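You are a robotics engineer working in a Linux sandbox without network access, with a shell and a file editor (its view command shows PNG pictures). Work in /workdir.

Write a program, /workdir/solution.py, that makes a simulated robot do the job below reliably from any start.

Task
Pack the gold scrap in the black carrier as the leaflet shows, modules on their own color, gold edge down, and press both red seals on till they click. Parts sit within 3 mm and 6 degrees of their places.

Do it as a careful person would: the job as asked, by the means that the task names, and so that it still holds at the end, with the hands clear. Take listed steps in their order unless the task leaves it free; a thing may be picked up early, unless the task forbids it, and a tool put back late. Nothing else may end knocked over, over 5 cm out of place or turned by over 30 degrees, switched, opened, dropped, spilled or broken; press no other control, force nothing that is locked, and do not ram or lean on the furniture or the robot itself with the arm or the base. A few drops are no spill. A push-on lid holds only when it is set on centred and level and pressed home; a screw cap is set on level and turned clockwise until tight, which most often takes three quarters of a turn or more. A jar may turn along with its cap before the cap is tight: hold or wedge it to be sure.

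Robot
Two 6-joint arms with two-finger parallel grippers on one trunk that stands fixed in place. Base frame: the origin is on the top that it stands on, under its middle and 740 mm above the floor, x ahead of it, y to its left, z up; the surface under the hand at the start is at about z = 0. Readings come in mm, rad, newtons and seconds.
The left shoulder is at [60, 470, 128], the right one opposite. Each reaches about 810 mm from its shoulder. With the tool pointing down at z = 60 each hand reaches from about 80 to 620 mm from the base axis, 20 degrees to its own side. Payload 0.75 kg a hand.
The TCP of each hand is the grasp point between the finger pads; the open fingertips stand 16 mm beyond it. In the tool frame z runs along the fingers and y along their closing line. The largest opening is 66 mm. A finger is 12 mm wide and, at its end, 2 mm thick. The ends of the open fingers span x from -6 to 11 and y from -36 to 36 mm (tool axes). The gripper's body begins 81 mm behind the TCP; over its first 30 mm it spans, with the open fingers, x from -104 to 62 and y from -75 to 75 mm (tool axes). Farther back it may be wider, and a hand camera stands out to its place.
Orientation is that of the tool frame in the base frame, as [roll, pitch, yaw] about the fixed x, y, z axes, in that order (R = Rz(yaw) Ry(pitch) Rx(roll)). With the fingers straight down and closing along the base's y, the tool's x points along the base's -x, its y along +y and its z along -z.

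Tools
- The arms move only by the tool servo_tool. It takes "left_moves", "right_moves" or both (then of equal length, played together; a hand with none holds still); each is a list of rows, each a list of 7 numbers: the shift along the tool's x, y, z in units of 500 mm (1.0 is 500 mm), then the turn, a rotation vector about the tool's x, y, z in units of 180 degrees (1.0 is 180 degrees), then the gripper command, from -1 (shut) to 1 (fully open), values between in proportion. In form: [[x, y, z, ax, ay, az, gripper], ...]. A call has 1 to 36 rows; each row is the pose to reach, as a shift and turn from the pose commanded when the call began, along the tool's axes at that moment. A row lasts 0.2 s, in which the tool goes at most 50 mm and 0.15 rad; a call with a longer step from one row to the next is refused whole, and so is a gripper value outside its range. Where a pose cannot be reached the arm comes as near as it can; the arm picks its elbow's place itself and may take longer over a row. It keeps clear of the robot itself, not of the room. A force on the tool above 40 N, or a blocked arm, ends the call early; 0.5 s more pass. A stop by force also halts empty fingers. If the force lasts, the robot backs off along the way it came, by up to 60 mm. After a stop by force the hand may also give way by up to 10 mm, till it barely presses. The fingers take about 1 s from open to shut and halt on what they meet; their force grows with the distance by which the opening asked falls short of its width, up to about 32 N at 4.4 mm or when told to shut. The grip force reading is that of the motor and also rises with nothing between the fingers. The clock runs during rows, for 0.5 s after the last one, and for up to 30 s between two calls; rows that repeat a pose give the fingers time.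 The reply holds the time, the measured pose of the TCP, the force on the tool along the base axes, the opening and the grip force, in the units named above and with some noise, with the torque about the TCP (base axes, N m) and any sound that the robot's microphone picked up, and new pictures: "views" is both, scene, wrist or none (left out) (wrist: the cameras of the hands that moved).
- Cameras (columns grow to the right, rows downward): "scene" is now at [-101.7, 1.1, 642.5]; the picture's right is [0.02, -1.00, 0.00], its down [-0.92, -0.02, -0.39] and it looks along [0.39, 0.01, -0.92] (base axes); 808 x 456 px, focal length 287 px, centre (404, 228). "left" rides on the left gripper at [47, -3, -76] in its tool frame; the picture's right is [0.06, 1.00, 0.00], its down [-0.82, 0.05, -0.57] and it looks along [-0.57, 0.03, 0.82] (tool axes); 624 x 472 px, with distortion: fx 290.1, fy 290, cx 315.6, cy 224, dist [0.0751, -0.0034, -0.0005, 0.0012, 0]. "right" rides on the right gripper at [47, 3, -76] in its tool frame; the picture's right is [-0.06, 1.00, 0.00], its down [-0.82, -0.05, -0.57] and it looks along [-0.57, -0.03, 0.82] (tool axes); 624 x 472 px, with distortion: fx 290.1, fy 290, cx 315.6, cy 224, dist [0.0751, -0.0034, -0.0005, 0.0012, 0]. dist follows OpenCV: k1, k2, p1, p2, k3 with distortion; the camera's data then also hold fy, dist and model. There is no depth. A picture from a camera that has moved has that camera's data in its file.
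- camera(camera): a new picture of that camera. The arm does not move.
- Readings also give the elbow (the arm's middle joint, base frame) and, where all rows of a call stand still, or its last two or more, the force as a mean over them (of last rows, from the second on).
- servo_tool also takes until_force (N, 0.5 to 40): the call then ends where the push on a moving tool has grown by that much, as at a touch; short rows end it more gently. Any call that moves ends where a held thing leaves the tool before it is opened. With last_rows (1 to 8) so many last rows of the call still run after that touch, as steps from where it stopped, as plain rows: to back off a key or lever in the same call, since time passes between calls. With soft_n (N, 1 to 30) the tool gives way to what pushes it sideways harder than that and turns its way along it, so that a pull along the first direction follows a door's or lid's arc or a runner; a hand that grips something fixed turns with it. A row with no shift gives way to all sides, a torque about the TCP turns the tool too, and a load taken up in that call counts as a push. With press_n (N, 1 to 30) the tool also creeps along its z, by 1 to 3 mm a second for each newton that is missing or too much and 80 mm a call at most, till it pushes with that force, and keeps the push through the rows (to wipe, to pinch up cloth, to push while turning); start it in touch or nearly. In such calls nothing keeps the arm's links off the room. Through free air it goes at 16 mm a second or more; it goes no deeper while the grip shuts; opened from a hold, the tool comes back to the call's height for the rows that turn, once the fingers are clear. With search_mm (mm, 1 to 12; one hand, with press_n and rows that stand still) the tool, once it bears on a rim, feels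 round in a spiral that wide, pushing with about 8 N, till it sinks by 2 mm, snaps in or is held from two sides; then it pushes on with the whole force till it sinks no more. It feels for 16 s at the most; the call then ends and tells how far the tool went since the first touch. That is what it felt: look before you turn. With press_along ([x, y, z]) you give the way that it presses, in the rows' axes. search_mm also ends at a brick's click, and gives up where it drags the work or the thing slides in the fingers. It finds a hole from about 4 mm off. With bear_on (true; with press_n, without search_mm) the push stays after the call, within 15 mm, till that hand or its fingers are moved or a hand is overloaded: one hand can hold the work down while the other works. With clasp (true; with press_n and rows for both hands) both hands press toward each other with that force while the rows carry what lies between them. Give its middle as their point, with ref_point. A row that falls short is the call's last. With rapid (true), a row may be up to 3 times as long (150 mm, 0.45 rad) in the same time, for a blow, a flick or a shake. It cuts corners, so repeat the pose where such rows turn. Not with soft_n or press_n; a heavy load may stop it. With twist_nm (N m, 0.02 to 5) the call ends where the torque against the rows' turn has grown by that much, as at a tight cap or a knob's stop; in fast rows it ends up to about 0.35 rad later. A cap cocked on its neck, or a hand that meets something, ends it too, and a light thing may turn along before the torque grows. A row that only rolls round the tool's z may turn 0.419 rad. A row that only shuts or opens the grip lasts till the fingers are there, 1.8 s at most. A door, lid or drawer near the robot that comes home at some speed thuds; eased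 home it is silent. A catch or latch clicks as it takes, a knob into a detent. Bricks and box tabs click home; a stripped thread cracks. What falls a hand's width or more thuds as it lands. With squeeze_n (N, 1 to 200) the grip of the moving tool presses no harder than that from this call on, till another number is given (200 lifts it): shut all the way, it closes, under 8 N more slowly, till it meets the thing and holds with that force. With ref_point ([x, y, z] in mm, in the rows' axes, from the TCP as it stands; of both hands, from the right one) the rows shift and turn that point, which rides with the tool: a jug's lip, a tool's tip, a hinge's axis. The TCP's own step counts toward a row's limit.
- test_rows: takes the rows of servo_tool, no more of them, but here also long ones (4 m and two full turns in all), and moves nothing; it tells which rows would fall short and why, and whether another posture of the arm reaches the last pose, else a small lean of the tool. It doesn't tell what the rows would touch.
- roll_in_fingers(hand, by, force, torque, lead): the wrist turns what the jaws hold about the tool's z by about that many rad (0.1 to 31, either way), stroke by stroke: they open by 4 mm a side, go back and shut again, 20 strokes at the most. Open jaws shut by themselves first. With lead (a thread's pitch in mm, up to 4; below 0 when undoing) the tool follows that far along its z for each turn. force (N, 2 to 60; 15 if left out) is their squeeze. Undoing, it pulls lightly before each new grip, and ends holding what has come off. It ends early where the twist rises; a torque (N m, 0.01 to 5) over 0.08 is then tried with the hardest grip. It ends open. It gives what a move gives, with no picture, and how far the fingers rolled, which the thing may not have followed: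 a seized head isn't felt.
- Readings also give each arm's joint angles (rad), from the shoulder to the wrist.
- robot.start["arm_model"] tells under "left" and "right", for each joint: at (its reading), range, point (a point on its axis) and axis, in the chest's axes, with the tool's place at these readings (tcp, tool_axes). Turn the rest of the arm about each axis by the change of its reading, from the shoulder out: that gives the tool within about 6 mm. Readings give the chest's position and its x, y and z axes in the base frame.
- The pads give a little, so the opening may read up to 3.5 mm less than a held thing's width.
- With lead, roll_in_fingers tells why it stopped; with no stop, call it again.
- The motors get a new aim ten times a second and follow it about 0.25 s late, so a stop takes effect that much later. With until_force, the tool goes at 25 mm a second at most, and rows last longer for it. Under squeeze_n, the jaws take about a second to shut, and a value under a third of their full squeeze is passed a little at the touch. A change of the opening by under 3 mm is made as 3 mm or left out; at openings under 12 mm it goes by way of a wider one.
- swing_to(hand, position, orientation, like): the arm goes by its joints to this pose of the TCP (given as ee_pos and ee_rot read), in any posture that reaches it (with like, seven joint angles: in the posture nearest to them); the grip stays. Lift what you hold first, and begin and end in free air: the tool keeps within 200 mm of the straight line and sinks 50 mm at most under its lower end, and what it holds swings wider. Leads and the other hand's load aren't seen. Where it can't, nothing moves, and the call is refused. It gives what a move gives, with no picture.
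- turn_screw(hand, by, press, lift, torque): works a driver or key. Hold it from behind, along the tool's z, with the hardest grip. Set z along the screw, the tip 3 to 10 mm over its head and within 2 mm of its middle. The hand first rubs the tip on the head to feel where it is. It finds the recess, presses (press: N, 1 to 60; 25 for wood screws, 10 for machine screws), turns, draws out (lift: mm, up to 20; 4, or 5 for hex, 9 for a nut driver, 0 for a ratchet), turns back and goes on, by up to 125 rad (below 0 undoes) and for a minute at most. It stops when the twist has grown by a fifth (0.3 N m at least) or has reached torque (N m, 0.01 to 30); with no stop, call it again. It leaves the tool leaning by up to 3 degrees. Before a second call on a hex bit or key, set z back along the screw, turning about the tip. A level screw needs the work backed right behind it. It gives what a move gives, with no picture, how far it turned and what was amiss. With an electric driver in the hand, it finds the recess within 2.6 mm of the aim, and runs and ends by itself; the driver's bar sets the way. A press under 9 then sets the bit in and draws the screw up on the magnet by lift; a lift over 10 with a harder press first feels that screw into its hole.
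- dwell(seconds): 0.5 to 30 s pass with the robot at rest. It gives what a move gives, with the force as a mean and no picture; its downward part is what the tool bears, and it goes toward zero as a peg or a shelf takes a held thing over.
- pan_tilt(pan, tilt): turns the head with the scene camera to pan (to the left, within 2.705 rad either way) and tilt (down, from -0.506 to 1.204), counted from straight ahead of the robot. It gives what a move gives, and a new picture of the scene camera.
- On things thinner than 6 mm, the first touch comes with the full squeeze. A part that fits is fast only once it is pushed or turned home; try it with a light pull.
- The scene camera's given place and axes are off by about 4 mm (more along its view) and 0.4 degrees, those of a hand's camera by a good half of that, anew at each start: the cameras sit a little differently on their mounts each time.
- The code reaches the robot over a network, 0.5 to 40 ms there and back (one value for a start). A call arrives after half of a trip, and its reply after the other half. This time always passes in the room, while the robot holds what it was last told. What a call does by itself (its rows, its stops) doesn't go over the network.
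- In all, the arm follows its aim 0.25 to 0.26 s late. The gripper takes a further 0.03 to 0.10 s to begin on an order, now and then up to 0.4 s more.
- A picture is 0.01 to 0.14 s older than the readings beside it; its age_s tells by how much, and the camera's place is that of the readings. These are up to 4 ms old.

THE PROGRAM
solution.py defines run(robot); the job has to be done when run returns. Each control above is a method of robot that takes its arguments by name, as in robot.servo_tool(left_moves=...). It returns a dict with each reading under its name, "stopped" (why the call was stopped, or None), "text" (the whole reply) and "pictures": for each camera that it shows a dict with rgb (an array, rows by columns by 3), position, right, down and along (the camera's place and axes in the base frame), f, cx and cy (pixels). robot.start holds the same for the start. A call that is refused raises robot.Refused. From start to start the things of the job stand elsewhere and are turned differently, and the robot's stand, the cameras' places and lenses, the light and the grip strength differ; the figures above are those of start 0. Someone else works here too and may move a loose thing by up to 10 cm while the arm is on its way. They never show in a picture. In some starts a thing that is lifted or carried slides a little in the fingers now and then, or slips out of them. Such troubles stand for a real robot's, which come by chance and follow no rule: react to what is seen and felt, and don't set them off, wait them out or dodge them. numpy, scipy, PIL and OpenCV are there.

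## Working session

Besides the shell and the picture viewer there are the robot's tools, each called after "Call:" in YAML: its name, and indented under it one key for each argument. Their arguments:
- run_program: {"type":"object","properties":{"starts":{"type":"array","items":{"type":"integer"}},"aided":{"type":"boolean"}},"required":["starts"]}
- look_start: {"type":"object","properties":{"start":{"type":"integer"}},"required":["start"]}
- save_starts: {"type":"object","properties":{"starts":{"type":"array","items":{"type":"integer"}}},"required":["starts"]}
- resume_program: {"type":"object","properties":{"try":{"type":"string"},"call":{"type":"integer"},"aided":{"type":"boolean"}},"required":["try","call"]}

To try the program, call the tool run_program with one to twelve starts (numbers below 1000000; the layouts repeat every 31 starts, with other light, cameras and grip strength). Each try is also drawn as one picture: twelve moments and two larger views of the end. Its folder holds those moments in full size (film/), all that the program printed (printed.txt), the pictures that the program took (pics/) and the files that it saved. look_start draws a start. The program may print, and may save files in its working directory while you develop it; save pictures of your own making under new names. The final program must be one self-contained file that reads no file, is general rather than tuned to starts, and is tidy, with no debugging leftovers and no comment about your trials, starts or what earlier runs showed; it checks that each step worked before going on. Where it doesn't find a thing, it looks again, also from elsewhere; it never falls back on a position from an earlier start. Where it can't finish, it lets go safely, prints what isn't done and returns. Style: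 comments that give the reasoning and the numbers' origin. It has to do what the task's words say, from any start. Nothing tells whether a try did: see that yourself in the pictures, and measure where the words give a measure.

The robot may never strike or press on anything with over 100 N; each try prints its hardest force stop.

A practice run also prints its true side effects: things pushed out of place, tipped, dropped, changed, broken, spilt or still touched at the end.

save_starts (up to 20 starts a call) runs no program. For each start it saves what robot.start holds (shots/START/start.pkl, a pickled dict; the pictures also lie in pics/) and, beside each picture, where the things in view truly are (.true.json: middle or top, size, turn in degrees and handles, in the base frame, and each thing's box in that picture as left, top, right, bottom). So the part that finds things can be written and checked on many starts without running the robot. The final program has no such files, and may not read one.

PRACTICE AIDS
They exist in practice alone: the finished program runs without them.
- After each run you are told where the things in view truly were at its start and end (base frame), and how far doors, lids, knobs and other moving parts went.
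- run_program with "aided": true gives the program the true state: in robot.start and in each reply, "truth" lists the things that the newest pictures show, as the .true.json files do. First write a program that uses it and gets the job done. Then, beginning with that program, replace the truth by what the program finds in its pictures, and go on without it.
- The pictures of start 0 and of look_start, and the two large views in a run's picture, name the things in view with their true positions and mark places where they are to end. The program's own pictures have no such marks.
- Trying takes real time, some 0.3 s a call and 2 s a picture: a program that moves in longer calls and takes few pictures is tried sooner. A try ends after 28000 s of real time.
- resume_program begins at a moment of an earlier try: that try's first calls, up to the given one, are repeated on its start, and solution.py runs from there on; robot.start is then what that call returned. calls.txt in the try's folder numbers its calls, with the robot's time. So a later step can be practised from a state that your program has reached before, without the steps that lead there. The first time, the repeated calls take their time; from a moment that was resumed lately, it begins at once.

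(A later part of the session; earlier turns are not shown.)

```bash
cd /workdir && cat src/s3_vision.py
```

```text
# ----------------------------------------------------------------------------
# Estimation
# ----------------------------------------------------------------------------
# Standard deviations of a pose: x, y, z, then turns about x, y, z.
RESTING = np.array([6, 6, 0.2, 0.001, 0.001, 0.08])     # on a level support, place roughly known
LEVEL = np.array([8, 8, 8, 0.005, 0.005, 0.08])         # the same at an unknown height
ASKEW = np.array([2, 2, 2, 0.1, 0.1, 0.1])              # found by a search in several pictures
PUSHED = np.array([6, 6, 0, 0, 0, 0.08])                # added when a thing may have been moved
FIXED = np.full(6, 1e-4)
CHANCE = 0.3        # so much of a wrong outline meets edges by chance; what is hidden counts as much


class Filter:
    """One Gaussian over all unknowns, which come in blocks of six."""

    def __init__(self, like=None):
        self.x, self.P = (like.x.copy(), like.P.copy()) if like else (np.zeros(0), np.zeros((0, 0)))

    def add(self, sigma):
        block = np.arange(6) + len(self.x)
        self.x, self.P = np.pad(self.x, (0, 6)), np.pad(self.P, (0, 6))
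        self.loosen(block, sigma)
        return block

    def loosen(self, block, sigma):
        """Add doubt: six deviations, or rows that each give one direction."""
        rows = np.diag(sigma) if np.ndim(sigma) == 1 else sigma
        self.P[np.ix_(block, block)] += rows.T @ rows

    def forget(self, block, sigma, keep=0.0):
        self.x[block] *= keep
        self.P[block] *= keep
        self.P[:, block] *= keep
        self.loosen(block, np.multiply(sigma, np.sqrt(1 - keep ** 2)))

    def accept(self, fit):
        prior = self.P[np.ix_(fit.active, fit.active)]
        gain = np.linalg.solve(prior, self.P[fit.active]).T
        self.x = self.x + gain @ (fit.x - self.x)[fit.active]
        self.P = self.P - gain @ (prior - fit.covariance) @ gain.T
        self.P = (self.P + self.P.T) / 2


class Thing:
    """Something with a shape, on the table or riding on a parent (an arm or the carrier)."""

    def __init__(self, kalman, kind, T, sigma=RESTING, parent=None):
        self.kalman, self.kind, self.shape = kalman, kind, SHAPES[kind]
        self.block = kalman.add(sigma)
        self.base, self.parent = T, parent
        self.packed = self.lost = False
        self.shunned = []       # (arm, tool pose) of the attempts to take or seat it that have failed

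    def put(self, T, sigma, parent=None):
        self.base, self.parent = T, parent
        self.kalman.forget(self.block, sigma)

    def local(self, x=None):
        return nudged(self.base, (self.kalman.x if x is None else x)[self.block])

    def world(self, x=None):
        return self.local(x) if self.parent is None else self.parent.world(x) @ self.local(x)

    def centre(self, x=None):
        return apply(self.world(x), self.shape.boxes[0, :3])

    def unknowns(self):
        return self.block if self.parent is None else np.r_[self.block, self.parent.unknowns()]


def twins(thing, others):
    """Those of the others that could be taken for the thing by their colour."""
    return [t for t in others if t.shape.colour == thing.shape.colour]


def bodies(things):
    return [(t.world(), t.shape.boxes[0]) for t in things]


def hidden(points, eye, boxes, grow):
    """Which points have one of the boxes between them and the eye."""
    ray = eye - points
    ray[abs(ray) < 1e-9] = 1e-9
    half = boxes[:, 3:] + grow
    a = (boxes[:, :3] - half - points[:, None]) / ray[:, None]
    b = (boxes[:, :3] + half - points[:, None]) / ray[:, None]
    enter, leave = np.minimum(a, b).max(2), np.maximum(a, b).min(2)
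    return ((enter < leave) & (leave * norm(ray)[:, None] > 3) & (enter < 1)).any(1)


def camera_pose(picture):
    axes = np.array([picture["right"], picture["down"], picture["along"]]).T
    return pose(Rotation.from_matrix(axes).as_matrix(), picture["position"])


class View:
    """A picture, the camera's pose as a function of the unknowns, and the hands that may be in the way."""

    def __init__(self, picture, placed, unknowns, hands=()):
        self.hands = list(hands)
        self.rgb = picture["rgb"].astype(np.float32)
        self.focal = np.array([picture["f"], picture.get("fy", picture["f"])])
        self.centre = np.array([picture["cx"], picture["cy"]])
        self.dist = picture.get("dist", np.zeros(5))
        self.world, self.unknowns = placed, unknowns
        self.free = np.ones(self.rgb.shape[:2], np.uint8)

    def project(self, points):
        xy = points[..., :2] / np.maximum(points[..., 2:], 1)
        x, y = xy[..., 0], xy[..., 1]
        k1, k2, p1, p2 = self.dist[:4]
        r = np.minimum(x * x + y * y, 6)
        skew = np.stack([2 * p1 * x * y + p2 * (r + 2 * x * x), p1 * (r + 2 * y * y) + 2 * p2 * x * y], -1)
        return (xy * (1 + k1 * r + k2 * r * r)[..., None] + skew) * self.focal + self.centre

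    def sample(self, image, uv, border=cv2.BORDER_REPLICATE):
        count = uv.size // 2        # laid out in rows of 512, since remap limits a table's sides
        table = np.resize(np.clip(uv, -1e4, 1e4).astype(np.float32), (count // 512 + 1, 512, 2))
        values = cv2.remap(image, table, None, cv2.INTER_LINEAR, borderMode=border)
        return values.reshape(-1, *image.shape[2:])[:count].reshape(uv.shape[:-1] + image.shape[2:])

    @functools.lru_cache(12)
    def logs(self, blur):
        return np.log(cv2.GaussianBlur(self.rgb, (0, 0), blur) + 8)

    def mask_fingers(self, mount, width):
        for side in (-1, 1):
            outline = np.vstack([np.linspace(a, b, 12) for a, b in zip(FINGER, FINGER[1:])])
            outline = np.vstack([[27, 60, -44], [27, 14, -44], outline])
            uv = self.project(apply(inv(mount), (outline + (0, width / 2, 0)) * (1, side, 1)))
            far = self.centre[0] + side * 700
            polygon = np.vstack([[far, uv[0, 1]], uv, [uv[-1, 0], 700], [far, 700]])
            cv2.fillPoly(self.free, [np.round(polygon).astype(np.int32)], 0)
        self.free = cv2.erode(self.free, np.ones((7, 7), np.uint8))

    def without(self, placed_boxes):
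        """A copy in which these boxes are masked like the fingers."""
        view = copy.copy(self)
        view.free = self.free.copy()
        for T, box in placed_boxes:
            corners = apply(inv(self.world()) @ T, box[:3] + (box[3:] + 1) * CUBE)
            if corners[:, 2].min() > 20:
                cv2.fillConvexPoly(view.free, cv2.convexHull(np.round(self.project(corners)).astype(np.int32)), 0)
        return view

    def outline(self, shape, X, others=(), masked=True):
        """The edge samples that should show at pose X in the camera's frame; pixels; outward normals."""
        rows = shape.samples[in_stance(shape.samples, self.world() @ X)]
        eye = inv(X)[:3, 3]
        back = eye - rows[:, :3]
        rows = rows[((rows[:, 6:9] * back).sum(1) > 0) != ((rows[:, 9:12] * back).sum(1) > 0)]
        points = apply(X, rows[:, :3])
        uv = self.project(points)
        size = np.array(self.free.shape[::-1])
        keep = (points[:, 2] > 20) & (uv > 3).all(1) & (uv < size - 4).all(1)
        if masked:
            pixel = np.clip(np.round(uv).astype(int), 0, size - 1)
            keep &= self.free[pixel[:, 1], pixel[:, 0]] > 0
        if keep.any() and len(shape.boxes):
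            keep[keep] = ~hidden(rows[keep, :3], eye, shape.boxes, -0.4)
        for Y, boxes in others:
            if keep.any():
                keep[keep] = ~hidden(apply(inv(Y), points[keep]), inv(Y)[:3, 3], boxes, 0.6)
        rows, uv = rows[keep], uv[keep]
        along = unit(self.project(apply(X, rows[:, :3] + 0.05 * rows[:, 3:6])) - uv)
        normal = np.c_[along[:, 1], -along[:, 0]]
        out = self.project(apply(X, rows[:, :3] + 0.05 * rows[:, 12:15])) - uv
        return rows, uv, normal * np.sign((out * normal).sum(1))[:, None]

    def edges(self, uv, normal, tint, reach):
        """How far along each normal the tint falls most, in pixels, and by how much it falls."""
        steps = np.arange(-reach - 4, reach + 4.1, 0.5)
        line = uv[:, None] + steps[:, None] * normal[:, None]
        along = np.c_[-normal[:, 1], normal[:, 0]][:, None]
        profile = sum(self.sample(self.rgb, line + d * along) for d in (-1.3, 0, 1.3)) / 3
        smooth = gaussian_filter1d(profile, 1.5, axis=1)
        level = (np.log(smooth + 8) * tint[:, None]).sum(2)
        fall = np.minimum(level[:, 5:-11] - level[:, 11:-5], 1.0) * (1 - 0.3 * (steps[8:-8] / reach) ** 2)
        i, k = np.arange(len(uv)), fall.argmax(1) + 8
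        # The logarithm would pull a blurred edge to its darker side, so the fine place comes
        # from the plain colour difference between the two sides.
        contrast = smooth[i, k - 4] - smooth[i, k + 4]
        slope = -(gaussian_filter1d(profile, 1.6, axis=1, order=1) * contrast[:, None]).sum(2)
        near = k[:, None] + np.arange(-3, 4)
        k = near[i, slope[i[:, None], near].argmax(1)]
        a, b, c = slope[i, k - 1], slope[i, k], slope[i, k + 1]
        fine = np.clip(0.5 * (a - c) / np.minimum(a - 2 * b + c, -1e-6), -1, 1)
        return steps[k] + 0.5 * fine, fall.max(1) * ((b >= a) & (b >= c))

    def table_colour(self):
        logs, valid, _ = self.from_above(TABLE_MIDDLE, 400, 8)
        logs = logs[valid] if valid.sum() > 50 else np.log(self.rgb[::8, ::8] + 8).reshape(-1, 3)
        colours = np.c_[logs[:, 0] - logs[:, 1], logs[:, 2] - logs[:, 1], logs.mean(1)]
        colours = colours[colours[:, 2] >= np.median(colours[:, 2])]    # the table is bright,
        colours = colours[colours[:, 1] <= np.median(colours[:, 1])]    # and yellower than paper or the lid
        return np.median(colours, 0)

    def likeness(self, logs, colour, spread):
        """From 0 to 1: how much these log colours are like the given one."""
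        colours = np.stack([logs[..., 0] - logs[..., 1], logs[..., 2] - logs[..., 1], logs.mean(2)], -1)
        return np.exp(-0.5 * (((colours - self.table_colour() - colour) / spread) ** 2).sum(2))

    def from_above(self, middle, radius, cell):
        """The picture laid out on the level plane through middle: log colours, validity, points."""
        span = np.arange(-int(radius / cell), int(radius / cell) + 1) * cell
        grid = middle + np.stack([*np.meshgrid(span, span), np.zeros((len(span),) * 2)], -1)
        points = apply(inv(self.world()), grid)
        uv = self.project(points)
        blur = 0.5 * cell * self.focal[0] / norm(middle - self.world()[:3, 3])
        colours = self.sample(cv2.GaussianBlur(self.rgb, (0, 0), max(blur, 0.5)), uv)
        valid = (self.sample(self.free, uv, cv2.BORDER_CONSTANT) > 0) & (points[..., 2] > 20)
        return np.log(colours + 8), valid, grid


class Fit:
    """The unknowns that best explain a thing's edges in a picture, given what was known before."""

    def __init__(self, kalman, view, thing, around, guess=None):
        self.view, self.thing, self.x = view, thing, kalman.x.copy()
        self.active = np.unique(np.r_[view.unknowns, thing.unknowns()])
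        self.prior_x, self.covariance = kalman.x[self.active], kalman.P[np.ix_(self.active, self.active)]
        self.prior = np.linalg.inv(self.covariance)
        self.hits = self.share = self.evidence = self.expected = self.surprise = 0
        shape = thing.shape
        if thing.kind == "lid" and any(norm((t.centre() - thing.centre())[:2]) < 100
                                       for t in around if t.kind == "carrier"):
            shape = SHAPES["lid over carrier"]
        if guess is not None:
            self.solve(*view.outline(shape, inv(view.world()) @ guess), 1000)
        # From a guess or from a wide search, edges are sought ever closer (in pixels).
        for reach in (None, 4, 3, 2, 2) if guess is None else (10, 7, 5, 4, 3, 2, 2):
            others = [(inv(view.world(self.x)) @ t.world(self.x), t.shape.boxes)
                      for t in around + view.hands if t is not thing]
            rows, uv, normal = view.outline(shape, self.relative(self.x), others, thing.kind != "fingers")
            self.expected = len(rows)
            if len(rows) < 6:
                return
            if reach is None:
                every = len(rows) // 130 + 1
                self.search(rows[::every], uv[::every], normal[::every], self.unclaimed(around))
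                continue
            offset, fall = view.edges(uv, normal, rows[:, 15:18], reach)
            clear = fall > 0.06             # about three times the grain of a dim picture
            miss = self.solve(rows[clear], (uv + offset[:, None] * normal)[clear], normal[clear], reach)
        hit = abs(miss) < 0.9
        self.hits = int(hit.sum())
        self.share = self.hits / (self.expected + 3)    # a mere scrap of outline counts less
        line = rows[:, 18].astype(int)                  # in the evidence, short and long lines weigh alike
        self.evidence = (np.minimum(fall, 0.3) / 0.3 / np.bincount(line)[line])[clear][hit].sum()
        self.evidence -= CHANCE * len(set(line))
        moved = self.x[self.active] - self.prior_x
        self.surprise = np.sqrt(moved @ self.prior @ moved)

    def unclaimed(self, around):
        """Where the picture's edges may be this thing's: not on the fingers, nor on the next module's rim."""
        free = self.view.free | (self.thing.kind == "fingers")
        for other in around:
            if other is not self.thing and other.kind in MODULES and self.thing.kind in MODULES:
                rim = np.linspace((-MODULE_HALF, 0, MODULE_HEIGHT), (MODULE_HALF, 0, MODULE_HEIGHT), 12)
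                rim = apply(inv(self.view.world(self.x)) @ other.world(self.x), rim)
                cv2.polylines(free, [np.round(self.view.project(rim[rim[:, 2] > 20])).astype(np.int32)], False, 0, 7)
        return free

    def search(self, rows, uv, normal, free):
        """Try poses all over the filter's doubt, breed from those that lie on edges, and keep the best."""
        chain, X = self.chain(), self.relative(self.x)
        doubt = chain @ self.covariance @ chain.T
        root = np.linalg.cholesky(doubt + 1e-14 * np.eye(6))
        pixels = self.misses(rows, uv, normal)[1] @ root        # how far one deviation moves each sample
        if norm(pixels).max() < 1:
            return
        line = rows[:, 18].astype(int)
        weight = np.bincount(line)[line] ** -0.5
        points, random = rows[:, :3] @ X[:3, :3].T, np.random.default_rng(0)
        tries = np.vstack([np.zeros(6), 1.4 * random.normal(size=(1500, 6))])
        for blur in (2.4, 1.6, 1.0, 0.7):
            d = tries @ root.T
            turned = np.einsum("nij,kj->nki", Rotation.from_rotvec(d[:, 3:]).as_matrix(), points)
            at = self.view.project(turned + (X[:3, 3] + d[:, :3])[:, None])
            logs, step = self.view.logs(blur), 1.5 * blur * normal
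            fall = ((self.view.sample(logs, at - step) - self.view.sample(logs, at + step)) * rows[:, 15:18]).sum(2)
            merit = (np.clip(fall / 0.3, 0, 1) - CHANCE) * self.view.sample(free, at, cv2.BORDER_CONSTANT)
            # Three deviations from the expected pose must be paid for with a tenth of the outline.
            score = merit @ weight / weight.sum() - (tries ** 2).sum(1) / 90
            best = tries[np.argsort(-score)[:20]]
            spread = np.linalg.cholesky(np.linalg.inv(4 * np.eye(6) + pixels.T @ pixels / len(rows) / (blur / 2) ** 2))
            tries = np.vstack([best, np.repeat(best, 25, 0) + random.normal(size=(500, 6)) @ spread.T])
        self.x[self.active] += self.covariance @ chain.T @ np.linalg.solve(doubt, root @ best[0])

    def relative(self, x):
        return inv(self.view.world(x)) @ self.thing.world(x)

    def chain(self):
        """How the thing's pose before the camera changes with each unknown."""
        X = self.relative(self.x)
        return np.array([gap(self.relative(self.x + d), X) for d in np.eye(len(self.x))[self.active] * 1e-5]).T * 1e5

    def misses(self, rows, uv, normal):
        """How far the model's edges lie beyond the found ones, and how that changes with the pose."""
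        X = self.relative(self.x)
        points = apply(X, rows[:, :3])
        miss = ((self.view.project(points) - uv) * normal).sum(1)
        by_point = np.stack([((self.view.project(points + d) - uv) * normal).sum(1) - miss
                             for d in np.eye(3) * 1e-3], 1) * 1e3
        return miss, np.c_[by_point, np.cross(points - X[:3, 3], by_point)]

    def solve(self, rows, uv, normal, reach):
        chain = self.chain()
        line = rows[:, 18].astype(int)
        # Grain is 0.3 px a sample; light and blur shift a whole line by some 0.25 px.
        variance = 0.3 ** 2 + 0.25 ** 2 * np.bincount(line, minlength=1)[line]
        for tighter in (1, 2, 3, 4):
            miss, jacobian = self.misses(rows, uv, normal)
            jacobian = jacobian @ chain
            weight = 1 / (1 + (miss * tighter / (1.5 * reach)) ** 2) ** 2 / variance
            self.covariance = np.linalg.inv(self.prior + jacobian.T @ (jacobian * weight[:, None]))
            self.x[self.active] -= self.covariance @ (self.prior @ (self.x[self.active] - self.prior_x)
                                                      + jacobian.T @ (weight * miss))
        return miss


def seeds(view, shape, height, around):
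    """Where, on the level plane at this height, the shape's colour is densest; the best first."""
    cell = 2.0
    logs, valid, grid = view.from_above(TABLE_MIDDLE + height * UP, TABLE_Y, cell)
    valid &= (grid[..., 0] > TABLE_X[0]) & (grid[..., 0] < TABLE_X[1]) & (abs(grid[..., 1]) < TABLE_Y)
    size = max(3, int(shape.blob / cell))
    density = cv2.GaussianBlur(view.likeness(logs, shape.colour, shape.spread) * valid, (0, 0), size / 3.5)
    peaks = (density == maximum_filter(density, size // 2 + 1)) & (density > 0.08)
    points = grid[peaks][np.argsort(-density[peaks])]
    eye = view.world()[:3, 3]
    for thing in around:
        back = inv(thing.world())
        points = points[~hidden(apply(back, points), apply(back, eye), thing.shape.boxes, -1.0)]
    return points


def match(view, shape, seed, turns, radius):
    """Slide the shape's outline, in each of these orientations, round a seed: best (score, pose)."""
    camera = view.world()
    eye = camera[:3, 3]
    cell = max(norm(seed - eye) / view.focal[0], shape.extent / 120, radius / 60)
    reach = int(radius / cell)
    logs, valid, _ = view.from_above(seed, radius + 1.7 * shape.extent + 8 * cell, cell)
    middle, levels, best = len(valid) // 2, {}, (0.0, shift(*seed) @ turns[0] @ shift(*-shape.anchor))

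    def window(image, at):
        return image[at[1] - reach:at[1] + reach + 1, at[0] - reach:at[0] + reach + 1]

    def lay(points):
        return (eye + (points - eye) * ((seed[2] - eye[2]) / (points[:, 2] - eye[2]))[:, None] - seed)[:, :2] / cell

    for rotation in turns:
        T = shift(*seed) @ rotation @ shift(*-shape.anchor)
        rows, _, _ = view.outline(shape, inv(camera) @ T, masked=False)
        rows = rows[::len(rows) // 120 + 1]
        at = lay(apply(T, rows[:, :3]))
        along = unit(lay(apply(T, rows[:, :3] + 0.05 * rows[:, 3:6])) - at)
        normal = np.c_[along[:, 1], -along[:, 0]]
        normal *= np.sign(((lay(apply(T, rows[:, :3] + 0.05 * rows[:, 12:15])) - at) * normal).sum(1))[:, None]
        ends = np.round(np.stack([at - 1.1 * normal, at + 1.8 * normal], 1)).astype(int) + middle
        score = np.zeros((2 * reach + 1,) * 2, np.float32)
        for (inner, outer), tint in zip(np.clip(ends, reach, 2 * middle - reach), rows[:, 15:18]):
            key = tint.tobytes()
            if key not in levels:
                levels[key] = np.where(valid, logs @ tint.astype(np.float32), np.nan) / shape.contrast
            fall = window(levels[key], inner) - window(levels[key], outer)
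            score += np.fmin(np.fmax(fall, 0), 1)           # what the fingers hide counts nothing
        row, column = np.unravel_index(score.argmax(), score.shape)
        if score.max() / (len(rows) + 3) > best[0]:
            best = (score.max() / (len(rows) + 3), shift((column - reach) * cell, (row - reach) * cell) @ T)
    return best


def align(view, shape, T, radius, span):
    """The best match within radius of pose T and span degrees about the upright: coarse, then fine."""
    step = min(15.0, 500 / shape.extent)                    # turns the outline's ends by about 9 mm
    for _ in range(2):
        angles = np.arange(-(span // step), span // step + 1) * step * DEG
        turns = [turn(2, a) @ pose(T[:3, :3]) for a in angles]
        score, T = match(view, shape, apply(T, shape.anchor), turns, radius)
        radius, span, step = 8 + 0.2 * radius, min(span, step), step / 3
    return score, T
```

```bash
cd /workdir && cat src/s3b_hunt.py src/s4_arms.py
```

```text
class Hunt:
    """The search, in several pictures at once, for a thing that may have fallen and may lie anyhow."""
    CELL, SIZE = 4.0, np.array([71, 71, 24])        # a grid over 28 x 28 x 9 cm

    def __init__(self, thing, others, middle, fallen):
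        self.thing, self.shape, self.others, self.views = thing, thing.shape, others, []
        self.twins = twins(thing, others)
        # The least height of its upright axis.  An untouched chip may lean on its block, but only a fall
        # turns a thing over, and a module cannot come to rest on its top edge.
        after_fall = -0.7 if thing.kind in MODULES else -1.1
        self.least_upright = 0.8 if thing.kind == "lid" else after_fall if fallen else 0.5
        self.corner = np.r_[middle[:2] - self.CELL * (self.SIZE[:2] // 2), max(0, middle[2] - 25)]
        self.cells = self.corner + self.CELL * np.indices(self.SIZE).reshape(3, -1).T
        self.colour = np.zeros(len(self.cells))     # for each cell, the pictures' votes that the thing is there
        self.random = np.random.default_rng(0)
        self.rows = self.shape.samples[::len(self.shape.samples) // 350 + 1]
        self.aspects = unit(self.random.normal(size=(200, 3)))      # from each, the body hides some of its edges
        self.exposed = ~np.array([hidden(self.rows[:, :3], 1e3 * way, self.shape.boxes, -0.4) for way in self.aspects])

    def cell(self, points):
        index = np.clip(np.round((points - self.corner) / self.CELL).astype(int), 0, self.SIZE - 1)
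        return index @ (self.SIZE[1] * self.SIZE[2], self.SIZE[2], 1)

    def add(self, view):
        """Take in a picture.  It has no vote where known things hide a cell or account for the colour."""
        eye, seen = view.world()[:3, 3], np.ones(len(self.cells), bool)
        for other in self.others:
            back = inv(other.world())
            seen &= ~in_parts(lambda cells: hidden(cells, apply(back, eye), other.shape.boxes, -0.5),
                              apply(back, self.cells), 2000)
        stripes = [(t.world(), np.array([SLOT_X[1 + 3 * MODULES.index(self.thing.kind)], 0, FLOOR, 27, 51, 0]))
                   for t in self.others if t.kind == "carrier" and self.thing.kind in MODULES]
        unclaimed = view.without(bodies(self.twins) + stripes).free
        likeness = [view.likeness(view.logs(0.7), colour, self.shape.spread) for colour in self.shape.core_colours]
        likeness = cv2.GaussianBlur(np.max(likeness, 0), (0, 0), 2)
        uv = view.project(apply(inv(view.world()), self.cells))
        self.colour += seen * view.sample((np.minimum(2 * likeness, 1) - 0.4) * unclaimed, uv, cv2.BORDER_CONSTANT)
        self.views.append((view, seen))

    def densest(self):
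        """The place, low over the table, with the most of the thing's colour; None if there is hardly any."""
        votes = gaussian_filter(np.maximum(self.colour, 0).reshape(self.SIZE), 1.5).ravel()
        votes *= self.cells[:, 2] < self.corner[2] + 30
        return self.cells[votes.argmax()] if votes.max() > 0.2 * len(self.views) else None

    def colour_merit(self, poses):
        return self.colour[self.cell(apply_each(poses, self.shape.core))].mean(1) / len(self.views)

    def gold_merit(self, poses):
        """A module's outline is the same upside down: how much more golden its contacts are than its top."""
        total = np.zeros(len(poses))
        for view, _ in self.views if self.thing.kind in MODULES else ():
            low, high = (view.project(apply_each(inv(view.world()) @ poses, np.linspace((-55, 0, z), (55, 0, z), 6)))
                         for z in (3, MODULE_HEIGHT - 3))
            excess = (view.sample(view.logs(0.7), low) - view.sample(view.logs(0.7), high)) @ GOLD
            total += np.clip(excess / 0.4, -1, 1).mean(1)
        return total / len(self.views)

    def edge_merit(self, poses, blur):
        """How much of the outline, in each of these poses, lies on edges in the pictures."""
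        rows, total = self.rows, np.zeros(len(poses))
        line = rows[:, 18].astype(int)
        weight = np.bincount(line)[line] ** -0.5
        for view, seen in self.views:
            back, logs = inv(view.world()), view.logs(blur)
            eyes = np.einsum("nji,nj->ni", poses[:, :3, :3], view.world()[:3, 3] - poses[:, :3, 3])
            first, second = (eyes @ rows[:, i:i + 3].T > (rows[:, :3] * rows[:, i:i + 3]).sum(1) for i in (6, 9))
            exposed = self.exposed[(eyes @ self.aspects.T).argmax(1)]
            n, k = ((first != second) & exposed & in_stance(rows, poses)).nonzero()
            points, along, out = (np.einsum("nij,nj->ni", poses[n, :3, :3], rows[k, i:i + 3]) for i in (0, 3, 12))
            points += poses[n, :3, 3]
            uv = view.project(apply(back, points))
            along, out = (view.project(apply(back, points + 0.05 * d)) - uv for d in (along, out))
            normal = unit(np.c_[along[:, 1], -along[:, 0]])
            step = 1.5 * blur * normal * np.sign((out * normal).sum(1))[:, None]
            fall = ((view.sample(logs, uv - step) - view.sample(logs, uv + step)) * rows[k, 15:18]).sum(1)
            shows = seen[self.cell(points)] * view.sample(view.free, uv, cv2.BORDER_CONSTANT)
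            total += np.bincount(n, (np.clip(fall / 0.3, 0, 1) - CHANCE) * shows * weight[k], len(poses))
        return total / len(self.views)

    def possible(self, poses):
        """Whether these poses keep the thing above the table and out of its twins."""
        box = self.shape.boxes[0]
        lowest = apply_each(poses, box[:3] + box[3:] * CUBE)[..., 2].min(1)
        allowed = (lowest > -5) & (poses[:, 2, 2] > self.least_upright)
        for twin in self.twins:
            core = apply_each(inv(twin.world()) @ poses, self.shape.core)
            allowed &= (abs(core - box[:3]) < box[3:] + 2).all(2).mean(1) < 0.3
        return allowed

    def mutated(self, poses, sigma, leaps=0.0):
        """Shifted and turned by about sigma mm; a share of them leap to where they look much alike."""
        count, random = len(poses), self.random
        box = self.shape.boxes[int(self.thing.kind == "lid")]       # the lid turns about its handle
        lever = np.sqrt((box[3:] ** 2).sum() - box[3:] ** 2)
        d = sigma * random.normal(size=(count, 6)) * (random.random((count, 6)) < 0.6) / np.r_[1, 1, 1, lever]
        leap = random.random(count) < leaps
        d[leap, 0] += PITCH * random.integers(-1, 2, leap.sum()) * (self.thing.kind in MODULES)
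        d[leap, 3] += np.pi * random.choice([0, 0, 1, 1, 0.5, -0.5, 0.2, -0.2], leap.sum())
        return poses @ turned_about(Rotation.from_rotvec(d[:, 3:]), box[:3], box[:3] + d[:, :3])

    def evolve(self, poses, merit, sigma, children, keep, leaps=0.0):
        """Each pose gives way to its best mutation; the best of these are kept, but no two alike."""
        brood = np.concatenate([poses] + [self.mutated(poses, sigma, leaps) for _ in range(children)])
        scores = in_parts(lambda P: np.where(self.possible(P), merit(P), -np.inf), brood, 500).reshape(children + 1, -1)
        poses = brood.reshape(children + 1, -1, 4, 4)[scores.argmax(0), np.arange(len(poses))]
        order = np.argsort(-scores.max(0))[:np.isfinite(scores.max(0)).sum()]
        marks = apply_each(poses[order], [(0, 0, 0), (0, 0, 20), (self.shape.extent * (self.shape.period > 90), 0, 0)])
        return poses[order[np.sort(np.unique(np.round(marks / 7), axis=0, return_index=True)[1])[:keep]]]

    def search(self, last):
        """The likeliest poses: from where the colour is, or from under its last pose, to where the edges fit."""
        count, random, core = 100000, self.random, self.shape.core
        odds = np.maximum(self.colour, 0.01) ** 4
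        poses = turned_about(Rotation.random(count, random), core[random.integers(0, len(core), count)],
                             self.cells[random.choice(len(odds), count, p=odds / odds.sum())])
        for sigma, children, keep in ((0, 0, 5000), (6, 12, 2500), (3, 12, 1200)):
            poses = self.evolve(poses, self.colour_merit, sigma, children, keep)
        below = np.array([raised(flattened(last), height) for height in np.linspace(0, 40, 1500)])
        poses = np.concatenate([poses, self.mutated(below, 7)])
        # Ever sharper pictures, smaller steps and fewer survivors.
        for blur, sigma, children, keep in ((3, 4, 6, 600), (3, 3, 12, 300), (2.2, 2.5, 20, 150),
                                            (1.6, 2, 30, 80), (1.6, 1.4, 40, 40), (1.1, 1, 60, 20),
                                            (1.1, 0.6, 80, 10), (0.8, 0.4, 100, 4)):
            poses = self.evolve(poses, lambda P: self.edge_merit(P, blur) + 4 * self.colour_merit(P)
                                + 3 * self.gold_merit(P), sigma, children, keep, 0.3)
        return poses

    def refined(self, kalman, T, doubt):
        """(evidence, share of its outline that is found, pose, filter) of a fit to all the pictures."""
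        trial, fits = Filter(kalman), []
        trial.forget(self.thing.block, doubt)
        self.thing.base, self.thing.parent = T, None
        for view, _ in self.views:
            fits.append(Fit(trial, view, self.thing, self.others))
            trial.accept(fits[-1])
        share = sum(fit.hits for fit in fits) / (sum(fit.expected for fit in fits) + 30)
        T = self.thing.local(trial.x)
        evidence = np.mean([fit.evidence - fit.surprise / 10 for fit in fits]) + 2 * self.gold_merit(T[None])[0]
        return evidence, share, T, trial

    def settled(self, T):
        """A pose that is level, or on the table, as far as the cameras can tell is made exactly so; its doubt."""
        if self.thing.kind == "bar" and T[2, 2] < 0:        # it is the same upside down
            T = T @ shift(z=BAR_HEIGHT) @ turn(0, np.pi)
        if self.shape.period == 1:      # a round one: any side of it may be called the lowest
            T = T @ turn(2, np.arctan2(T[2, 1], T[2, 0]))
        box, axis = self.shape.boxes[0], abs(T[2, :3]).argmax()
        upward = T[:3, axis] * np.sign(T[2, axis])
        level = turned_about(Rotation.from_rotvec([np.cross(upward, UP)]), *[apply(T, box[:3])] * 2)[0] @ T
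        corners = box[:3] + box[3:] * CUBE
        if abs(apply(level, corners) - apply(T, corners))[:, 2].max() > 2:
            return T, ASKEW
        lowest = apply(level, self.shape.surface())[:, 2].min()
        if lowest < 2.5:
            return raised(level, -lowest), np.minimum(ASKEW, RESTING)
        return level, np.minimum(ASKEW, LEVEL)

    def conclude(self, kalman, last):
        """Place the thing where the pictures agree on it; whether they do."""
        evidence, share, T, _ = max((self.refined(kalman, T, ASKEW) for T in self.search(last)), key=lambda r: r[0])
        if share + evidence / 10 < 0.63:        # a wrong pose finds up to half of its outline, on faint edges
            self.thing.put(last, ASKEW)
            return False
        trial = self.refined(kalman, *self.settled(T))[3]
        kalman.x, kalman.P = trial.x, trial.P
        return True


# ----------------------------------------------------------------------------
# The arms
# ----------------------------------------------------------------------------
JOINT_ERROR = np.full(6, 0.025)     # the readings are specified to be off by up to 6 degrees in all
PLAY = np.array([1.0, 1.0, 1.0, 0.004, 0.004, 0.004])       # flex and backlash, which vary with posture
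MOUNT_ERROR = np.array([2, 2, 2, 0.003, 0.003, 0.003])
SAG = np.array([0, 0.012, 0.008, 0, 0, 0])                  # shoulder and elbow rest below their aim
# Friction lets each joint stop anywhere within some 4 to 10 mrad of its aim.  Swung out by
# more than twice that and brought back, it always comes from one side and stops repeatably.
SWING = np.array([0.018, 0, 0, 0.025, 0.025, 0.03])
SLACK = np.array([0.004, 0.016, 0.013, 0, 0, 0])            # how far an aim must go back to reverse a joint
STIFFNESS = 1e3 * np.repeat([225, 65], 3)                   # N mm per rad: torque read against a joint's lag
ROW_SHIFT, ROW_TURN, ROWS = 40.0, 0.11, 18                  # well inside servo_tool's limits


class Trouble(Exception):
    """A step did not work; it may be tried again."""


class Collision(Trouble):
    """An arm has run into something."""


@functools.lru_cache(16)
def gripper_balls(width):
    """The gripper as balls (x, y, z, radius) in the tool frame; the radii include some leeway."""
    balls = [(x, y, -93, 24) for x in (-16, 16) for y in range(-60, 61, 20)]                 # rail
    balls += [(48, 0, -81, 21)]                                                              # camera
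    balls += [(x, y, z, 24) for x, z in ((-60, -130), (-96, -121)) for y in (-17, 17)]       # bracket
    balls += [(0, 0, z, 50) for z in (-135, -170, -205)]                                     # wrist
    for height in (0, 3, 6, 10, 14, 19, 25, 32, 38, 44, 51, 62, 76):   # the fingers taper to their tips
        half, thick, radius = min(5 + 0.4 * height, 29), min(2 + 0.435 * height, 26), 0.03 * height
        # All round the finger, so close that a 6 mm post cannot slip between two balls.
        across, through = np.linspace(-half, half, int(half / 3.5) + 3), np.linspace(0, thick, int(thick / 7) + 2)
        balls += [(TIP[0] + x, side * (width / 2 + y), TIP[2] - height, radius) for side in (-1, 1)
                  for x in across for y in through if abs(x) == half or y in (0, thick)]
    return np.array(balls, float)


def gripper_shape(width):
    """The gripper as boxes, for what it hides from the other hand's camera."""
    s = Shape()
    s.box(0, 0, 34, 76, -108, -78)
    s.box(0, 0, 45, 45, -200, -108)
    for low, high in zip((0, 6, 13, 22, 35, 53), (6, 13, 22, 35, 53, 94)):
        half, thick = min(5 + 0.4 * high, 29), min(2 + 0.435 * high, 26)
        for side in (-1, 1):
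            s.box(TIP[0], side * (width + thick - 1) / 2, half, (thick + 1) / 2, TIP[2] - high, TIP[2] - low)
    return s


def moved_balls(T, balls):
    return np.c_[apply(T, balls[:, :3]), balls[:, 3]]


def arm_balls(shoulder, q):
    """Upper arm and forearm, which are about 70 mm thick."""
    upper = shift(*shoulder) @ turn(2, q[0]) @ turn(1, q[1])
    elbow = apply(upper, UPPER_ARM)
    wrist = apply(upper @ shift(*UPPER_ARM) @ turn(1, q[2]), [0, 0, FOREARM])
    return np.c_[np.vstack([np.linspace(shoulder, elbow, 6)[3:], np.linspace(elbow, wrist, 6)[1:]]), np.full(8, 52)]


def strain(q):
    """How awkward a posture is: infinite beyond the joints' ranges, high with the arm stretched."""
    room = np.minimum(q - JOINT_MIN, JOINT_MAX - q)
    outreach = UPPER_ARM[0] * np.cos(q[1]) + UPPER_ARM[2] * np.sin(q[1]) + FOREARM * np.sin(q[1] + q[2])
    if room.min() < 0 or outreach < 80:     # with the wrist right over the shoulder, the arm is singular
        return np.inf
    return (np.maximum(0, 1 - room / [0.2, 0.2, 0.6, 0.2, 0.2, 0.2]) ** 2) @ [2, 2, 6, 2, 2, 2]


class Arm:
    """One arm.  Poses are true ones; joint angles and aim are in terms of the readings."""

    def __init__(self, start, call, kalman, side):
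        self.call, self.kalman, self.side = call, kalman, side
        self.shoulder = np.add(start["chest position"], start["arm_model"][side]["point"][1])
        self.offsets, self.play, self.mount_error = kalman.add(JOINT_ERROR), kalman.add(PLAY), kalman.add(MOUNT_ERROR)
        self.q = None
        self.read(start)
        self.aim = forward(self.shoulder, self.q)
        self.mount = inv(self.aim) @ camera_pose(start["pictures"][side])
        self.fingers = Thing(kalman, "fingers", EYE, FIXED, self)
        self.opening, self.lead, self.held, self.grasp = OPEN, -SAG, None, None
        self.parked = self.calibrated = False

    def read(self, reply):
        rot = Rotation.from_euler("xyz", reply[self.side + "_ee_rot"]).as_matrix()
        self.locate(pose(rot, reply[self.side + "_ee_pos"]))
        self.width, self.reply = reply[self.side + "_width"], reply
        self.shape = gripper_shape(self.width)

    def locate(self, reading):
        q = inverse(self.shoulder, reading)
        if self.q is not None:
            self.kalman.forget(self.play, PLAY, 0.99 * np.exp(-norm(q - self.q) / 0.5))
        self.q = q

    def world(self, x=None):
        x = self.kalman.x if x is None else x
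        return nudged(forward(self.shoulder, self.q + x[self.offsets]), x[self.play])

    def unknowns(self):
        return np.r_[self.offsets, self.play]

    def camera_mount(self, x=None):
        return self.mount @ nudged(EYE, (self.kalman.x if x is None else x)[self.mount_error])

    def joints(self, T):
        """What the joints read with the tool truly at T."""
        return inverse(self.shoulder, nudged(T, -self.kalman.x[self.play])) - self.kalman.x[self.offsets]

    def balls(self, q, gripper):
        true = q + self.kalman.x[self.offsets]
        return np.vstack([moved_balls(forward(self.shoulder, true), gripper), arm_balls(self.shoulder, true)])

    def work_space(self, T):
        """The room that the arm takes up as it works at T and above."""
        return np.vstack([self.balls(self.joints(raised(T, height)), gripper_balls(OPEN)) for height in (0, 45, 90)])

    def send(self, aims):
        """One servo_tool call through these aims; returns what was amiss, if anything."""
        steps = [inv(self.aim) @ T for T in aims]
        rows = [[*(D[:3, 3] / 500), *(rotvec(D) / np.pi), 2 * self.opening / OPEN - 1] for D in steps]
        self.call("servo_tool", **{self.side + "_moves": np.array(rows).tolist()})
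        self.aim, self.parked = aims[-1], False
        ended = self.reply["stopped"] or "".join(re.findall(".* out of reach.*", self.reply["text"]))
        if ended:       # the robot then holds the place where it stands
            self.aim = forward(self.shoulder, self.q)
        return ended or "".join(re.findall(".* leant on .*", self.reply["text"]))

    def follow(self, path):
        """Move through these joint readings, in as many rows as it takes."""
        q, aims = inverse(self.shoulder, self.aim), []
        for goal in path:
            goal = np.clip(goal + self.lead, JOINT_MIN - 0.03, JOINT_MAX + 0.03)
            ends = [forward(self.shoulder, p) for p in np.linspace(q, goal, 5)]
            steps = np.array([gap(a, b) for a, b in zip(ends, ends[1:])])
            count = int(4 * max(norm(steps[:, :3]).max() / ROW_SHIFT, norm(steps[:, 3:]).max() / ROW_TURN)) + 1
            aims += [forward(self.shoulder, p) for p in np.linspace(q, goal, count + 1)[1:]]
            q = goal
        for i in range(0, len(aims), ROWS):
            stopped = self.send(aims[i:i + ROWS])
            if stopped:
                trouble = Trouble if re.search("left the tool|out of reach", stopped) else Collision
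                raise trouble(f"the {self.side} arm was stopped: {stopped}")

    def glide(self, start, goal, step=3.0):
        """The joint path along a straight line, in rows of step mm."""
        d = gap(goal, start)
        count = int(np.ceil(max(norm(d[:3]), 100 * norm(d[3:])) / step - 1e-6))
        return [self.joints(nudged(start, d * (i + 1) / count)) for i in range(count)]

    def grip(self, opening):
        self.opening = min(opening, OPEN)
        self.send([self.aim])

    def approach(self, T, away, onward=()):
        """Back off from T, swing every joint to one side, come in slowly and go on along a joint path."""
        far, near = self.joints(shift(*(40 * away)) @ T), shift(*(12 * away)) @ T
        back = [self.joints(shift(*(18 * away)) @ T)] if norm(gap(self.world(), T)[:3]) < 15 else []
        self.follow(back + [far, far + SWING, far + SWING, far, self.joints(near), self.joints(near)]
                    + self.glide(near, T) + list(onward))

    def learn(self, T, gain):
        """Where the joints stop short of T this time, they will the next: lead them by as much."""
        self.lead = self.lead + gain * np.clip(self.joints(T) - self.q, -0.02, 0.02)

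    def back_off(self, away, distance):
        """Leave in a straight line the way it came, taking up the joints' slack at once."""
        path = self.glide(self.world(), shift(*(distance * away)) @ self.world(), 10)
        slack = SLACK * np.clip((path[1] - self.q) / 0.01, -1, 1)
        self.follow([q + slack for q in path])

    def press_down(self, force):
        """Push straight down, with about this force, on what the hand touches.

        With an aim that simply lay lower, the soft arm would also push outward by a third of the force.
        So each joint is led by just the torque that the force puts on it.
        """
        def height(q):
            return apply(forward(self.shoulder, q), TIP)[2]

        levers = np.array([height(self.q + d) - height(self.q) for d in 1e-4 * np.eye(6)]) / 1e-4
        self.follow([self.q - force * levers / STIFFNESS] * 3)

    def joint_readings(self, q):
        """All seven joints as the robot counts them: the third is fixed, the left arm is mirrored."""
        sign = -1 if self.side == "left" else 1
        return [sign * q[0], q[1], 0.0, q[2], sign * q[3], q[4], sign * q[5]]

    def park_pose(self):
        """Above the arm's own base, where it hides nothing on the table from the scene camera."""
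        side = np.sign(self.shoulder[1])
        return shift(self.shoulder[0], self.shoulder[1], 260) @ turn(2, 0.3 * side) @ shift(190) @ DOWN

    def swing(self, T):
        angles = Rotation.from_matrix(T[:3, :3]).as_euler("xyz")
        self.call("swing_to", hand=self.side, position=T[:3, 3].tolist(), orientation=angles.tolist(),
                  like=np.array(self.joint_readings(inverse(self.shoulder, T))).tolist())
        self.aim = forward(self.shoulder, self.q) if self.reply["stopped"] else T


class Obstacles:
    """The table, the things' boxes and the robot's own parts."""

    def __init__(self, placed_boxes, balls=np.zeros((0, 4))):
        self.balls = balls
        self.rot = np.concatenate([np.tile(T[:3, :3], (len(boxes), 1, 1)) for T, boxes in placed_boxes])
        self.middle = np.vstack([apply(T, boxes[:, :3]) for T, boxes in placed_boxes])
        self.half = np.vstack([boxes[:, 3:] for _, boxes in placed_boxes])

    def clearance(self, balls, enough=20.0):
        points, radii = balls[:, :3], balls[:, 3]
        least = min(enough, (points[:, 2] - radii).min())
        reach = np.einsum("nij,nj->ni", abs(self.rot), self.half) + enough
        near = (abs(points[:, None] - self.middle) < reach + radii[:, None, None]).all(2)
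        i, n = near.nonzero()
        if len(i):
            out = abs(np.einsum("kij,ki->kj", self.rot[n], points[i] - self.middle[n])) - self.half[n]
            least = min(least, (norm(np.maximum(out, 0)) + np.minimum(out.max(1), 0) - radii[i]).min())
        if len(self.balls):
            least = min(least, ball_clearance(balls, self.balls))
        return least


def ball_clearance(a, b):
    return (cdist(a[:, :3], b[:, :3]) - a[:, 3:] - b[:, 3]).min()
```

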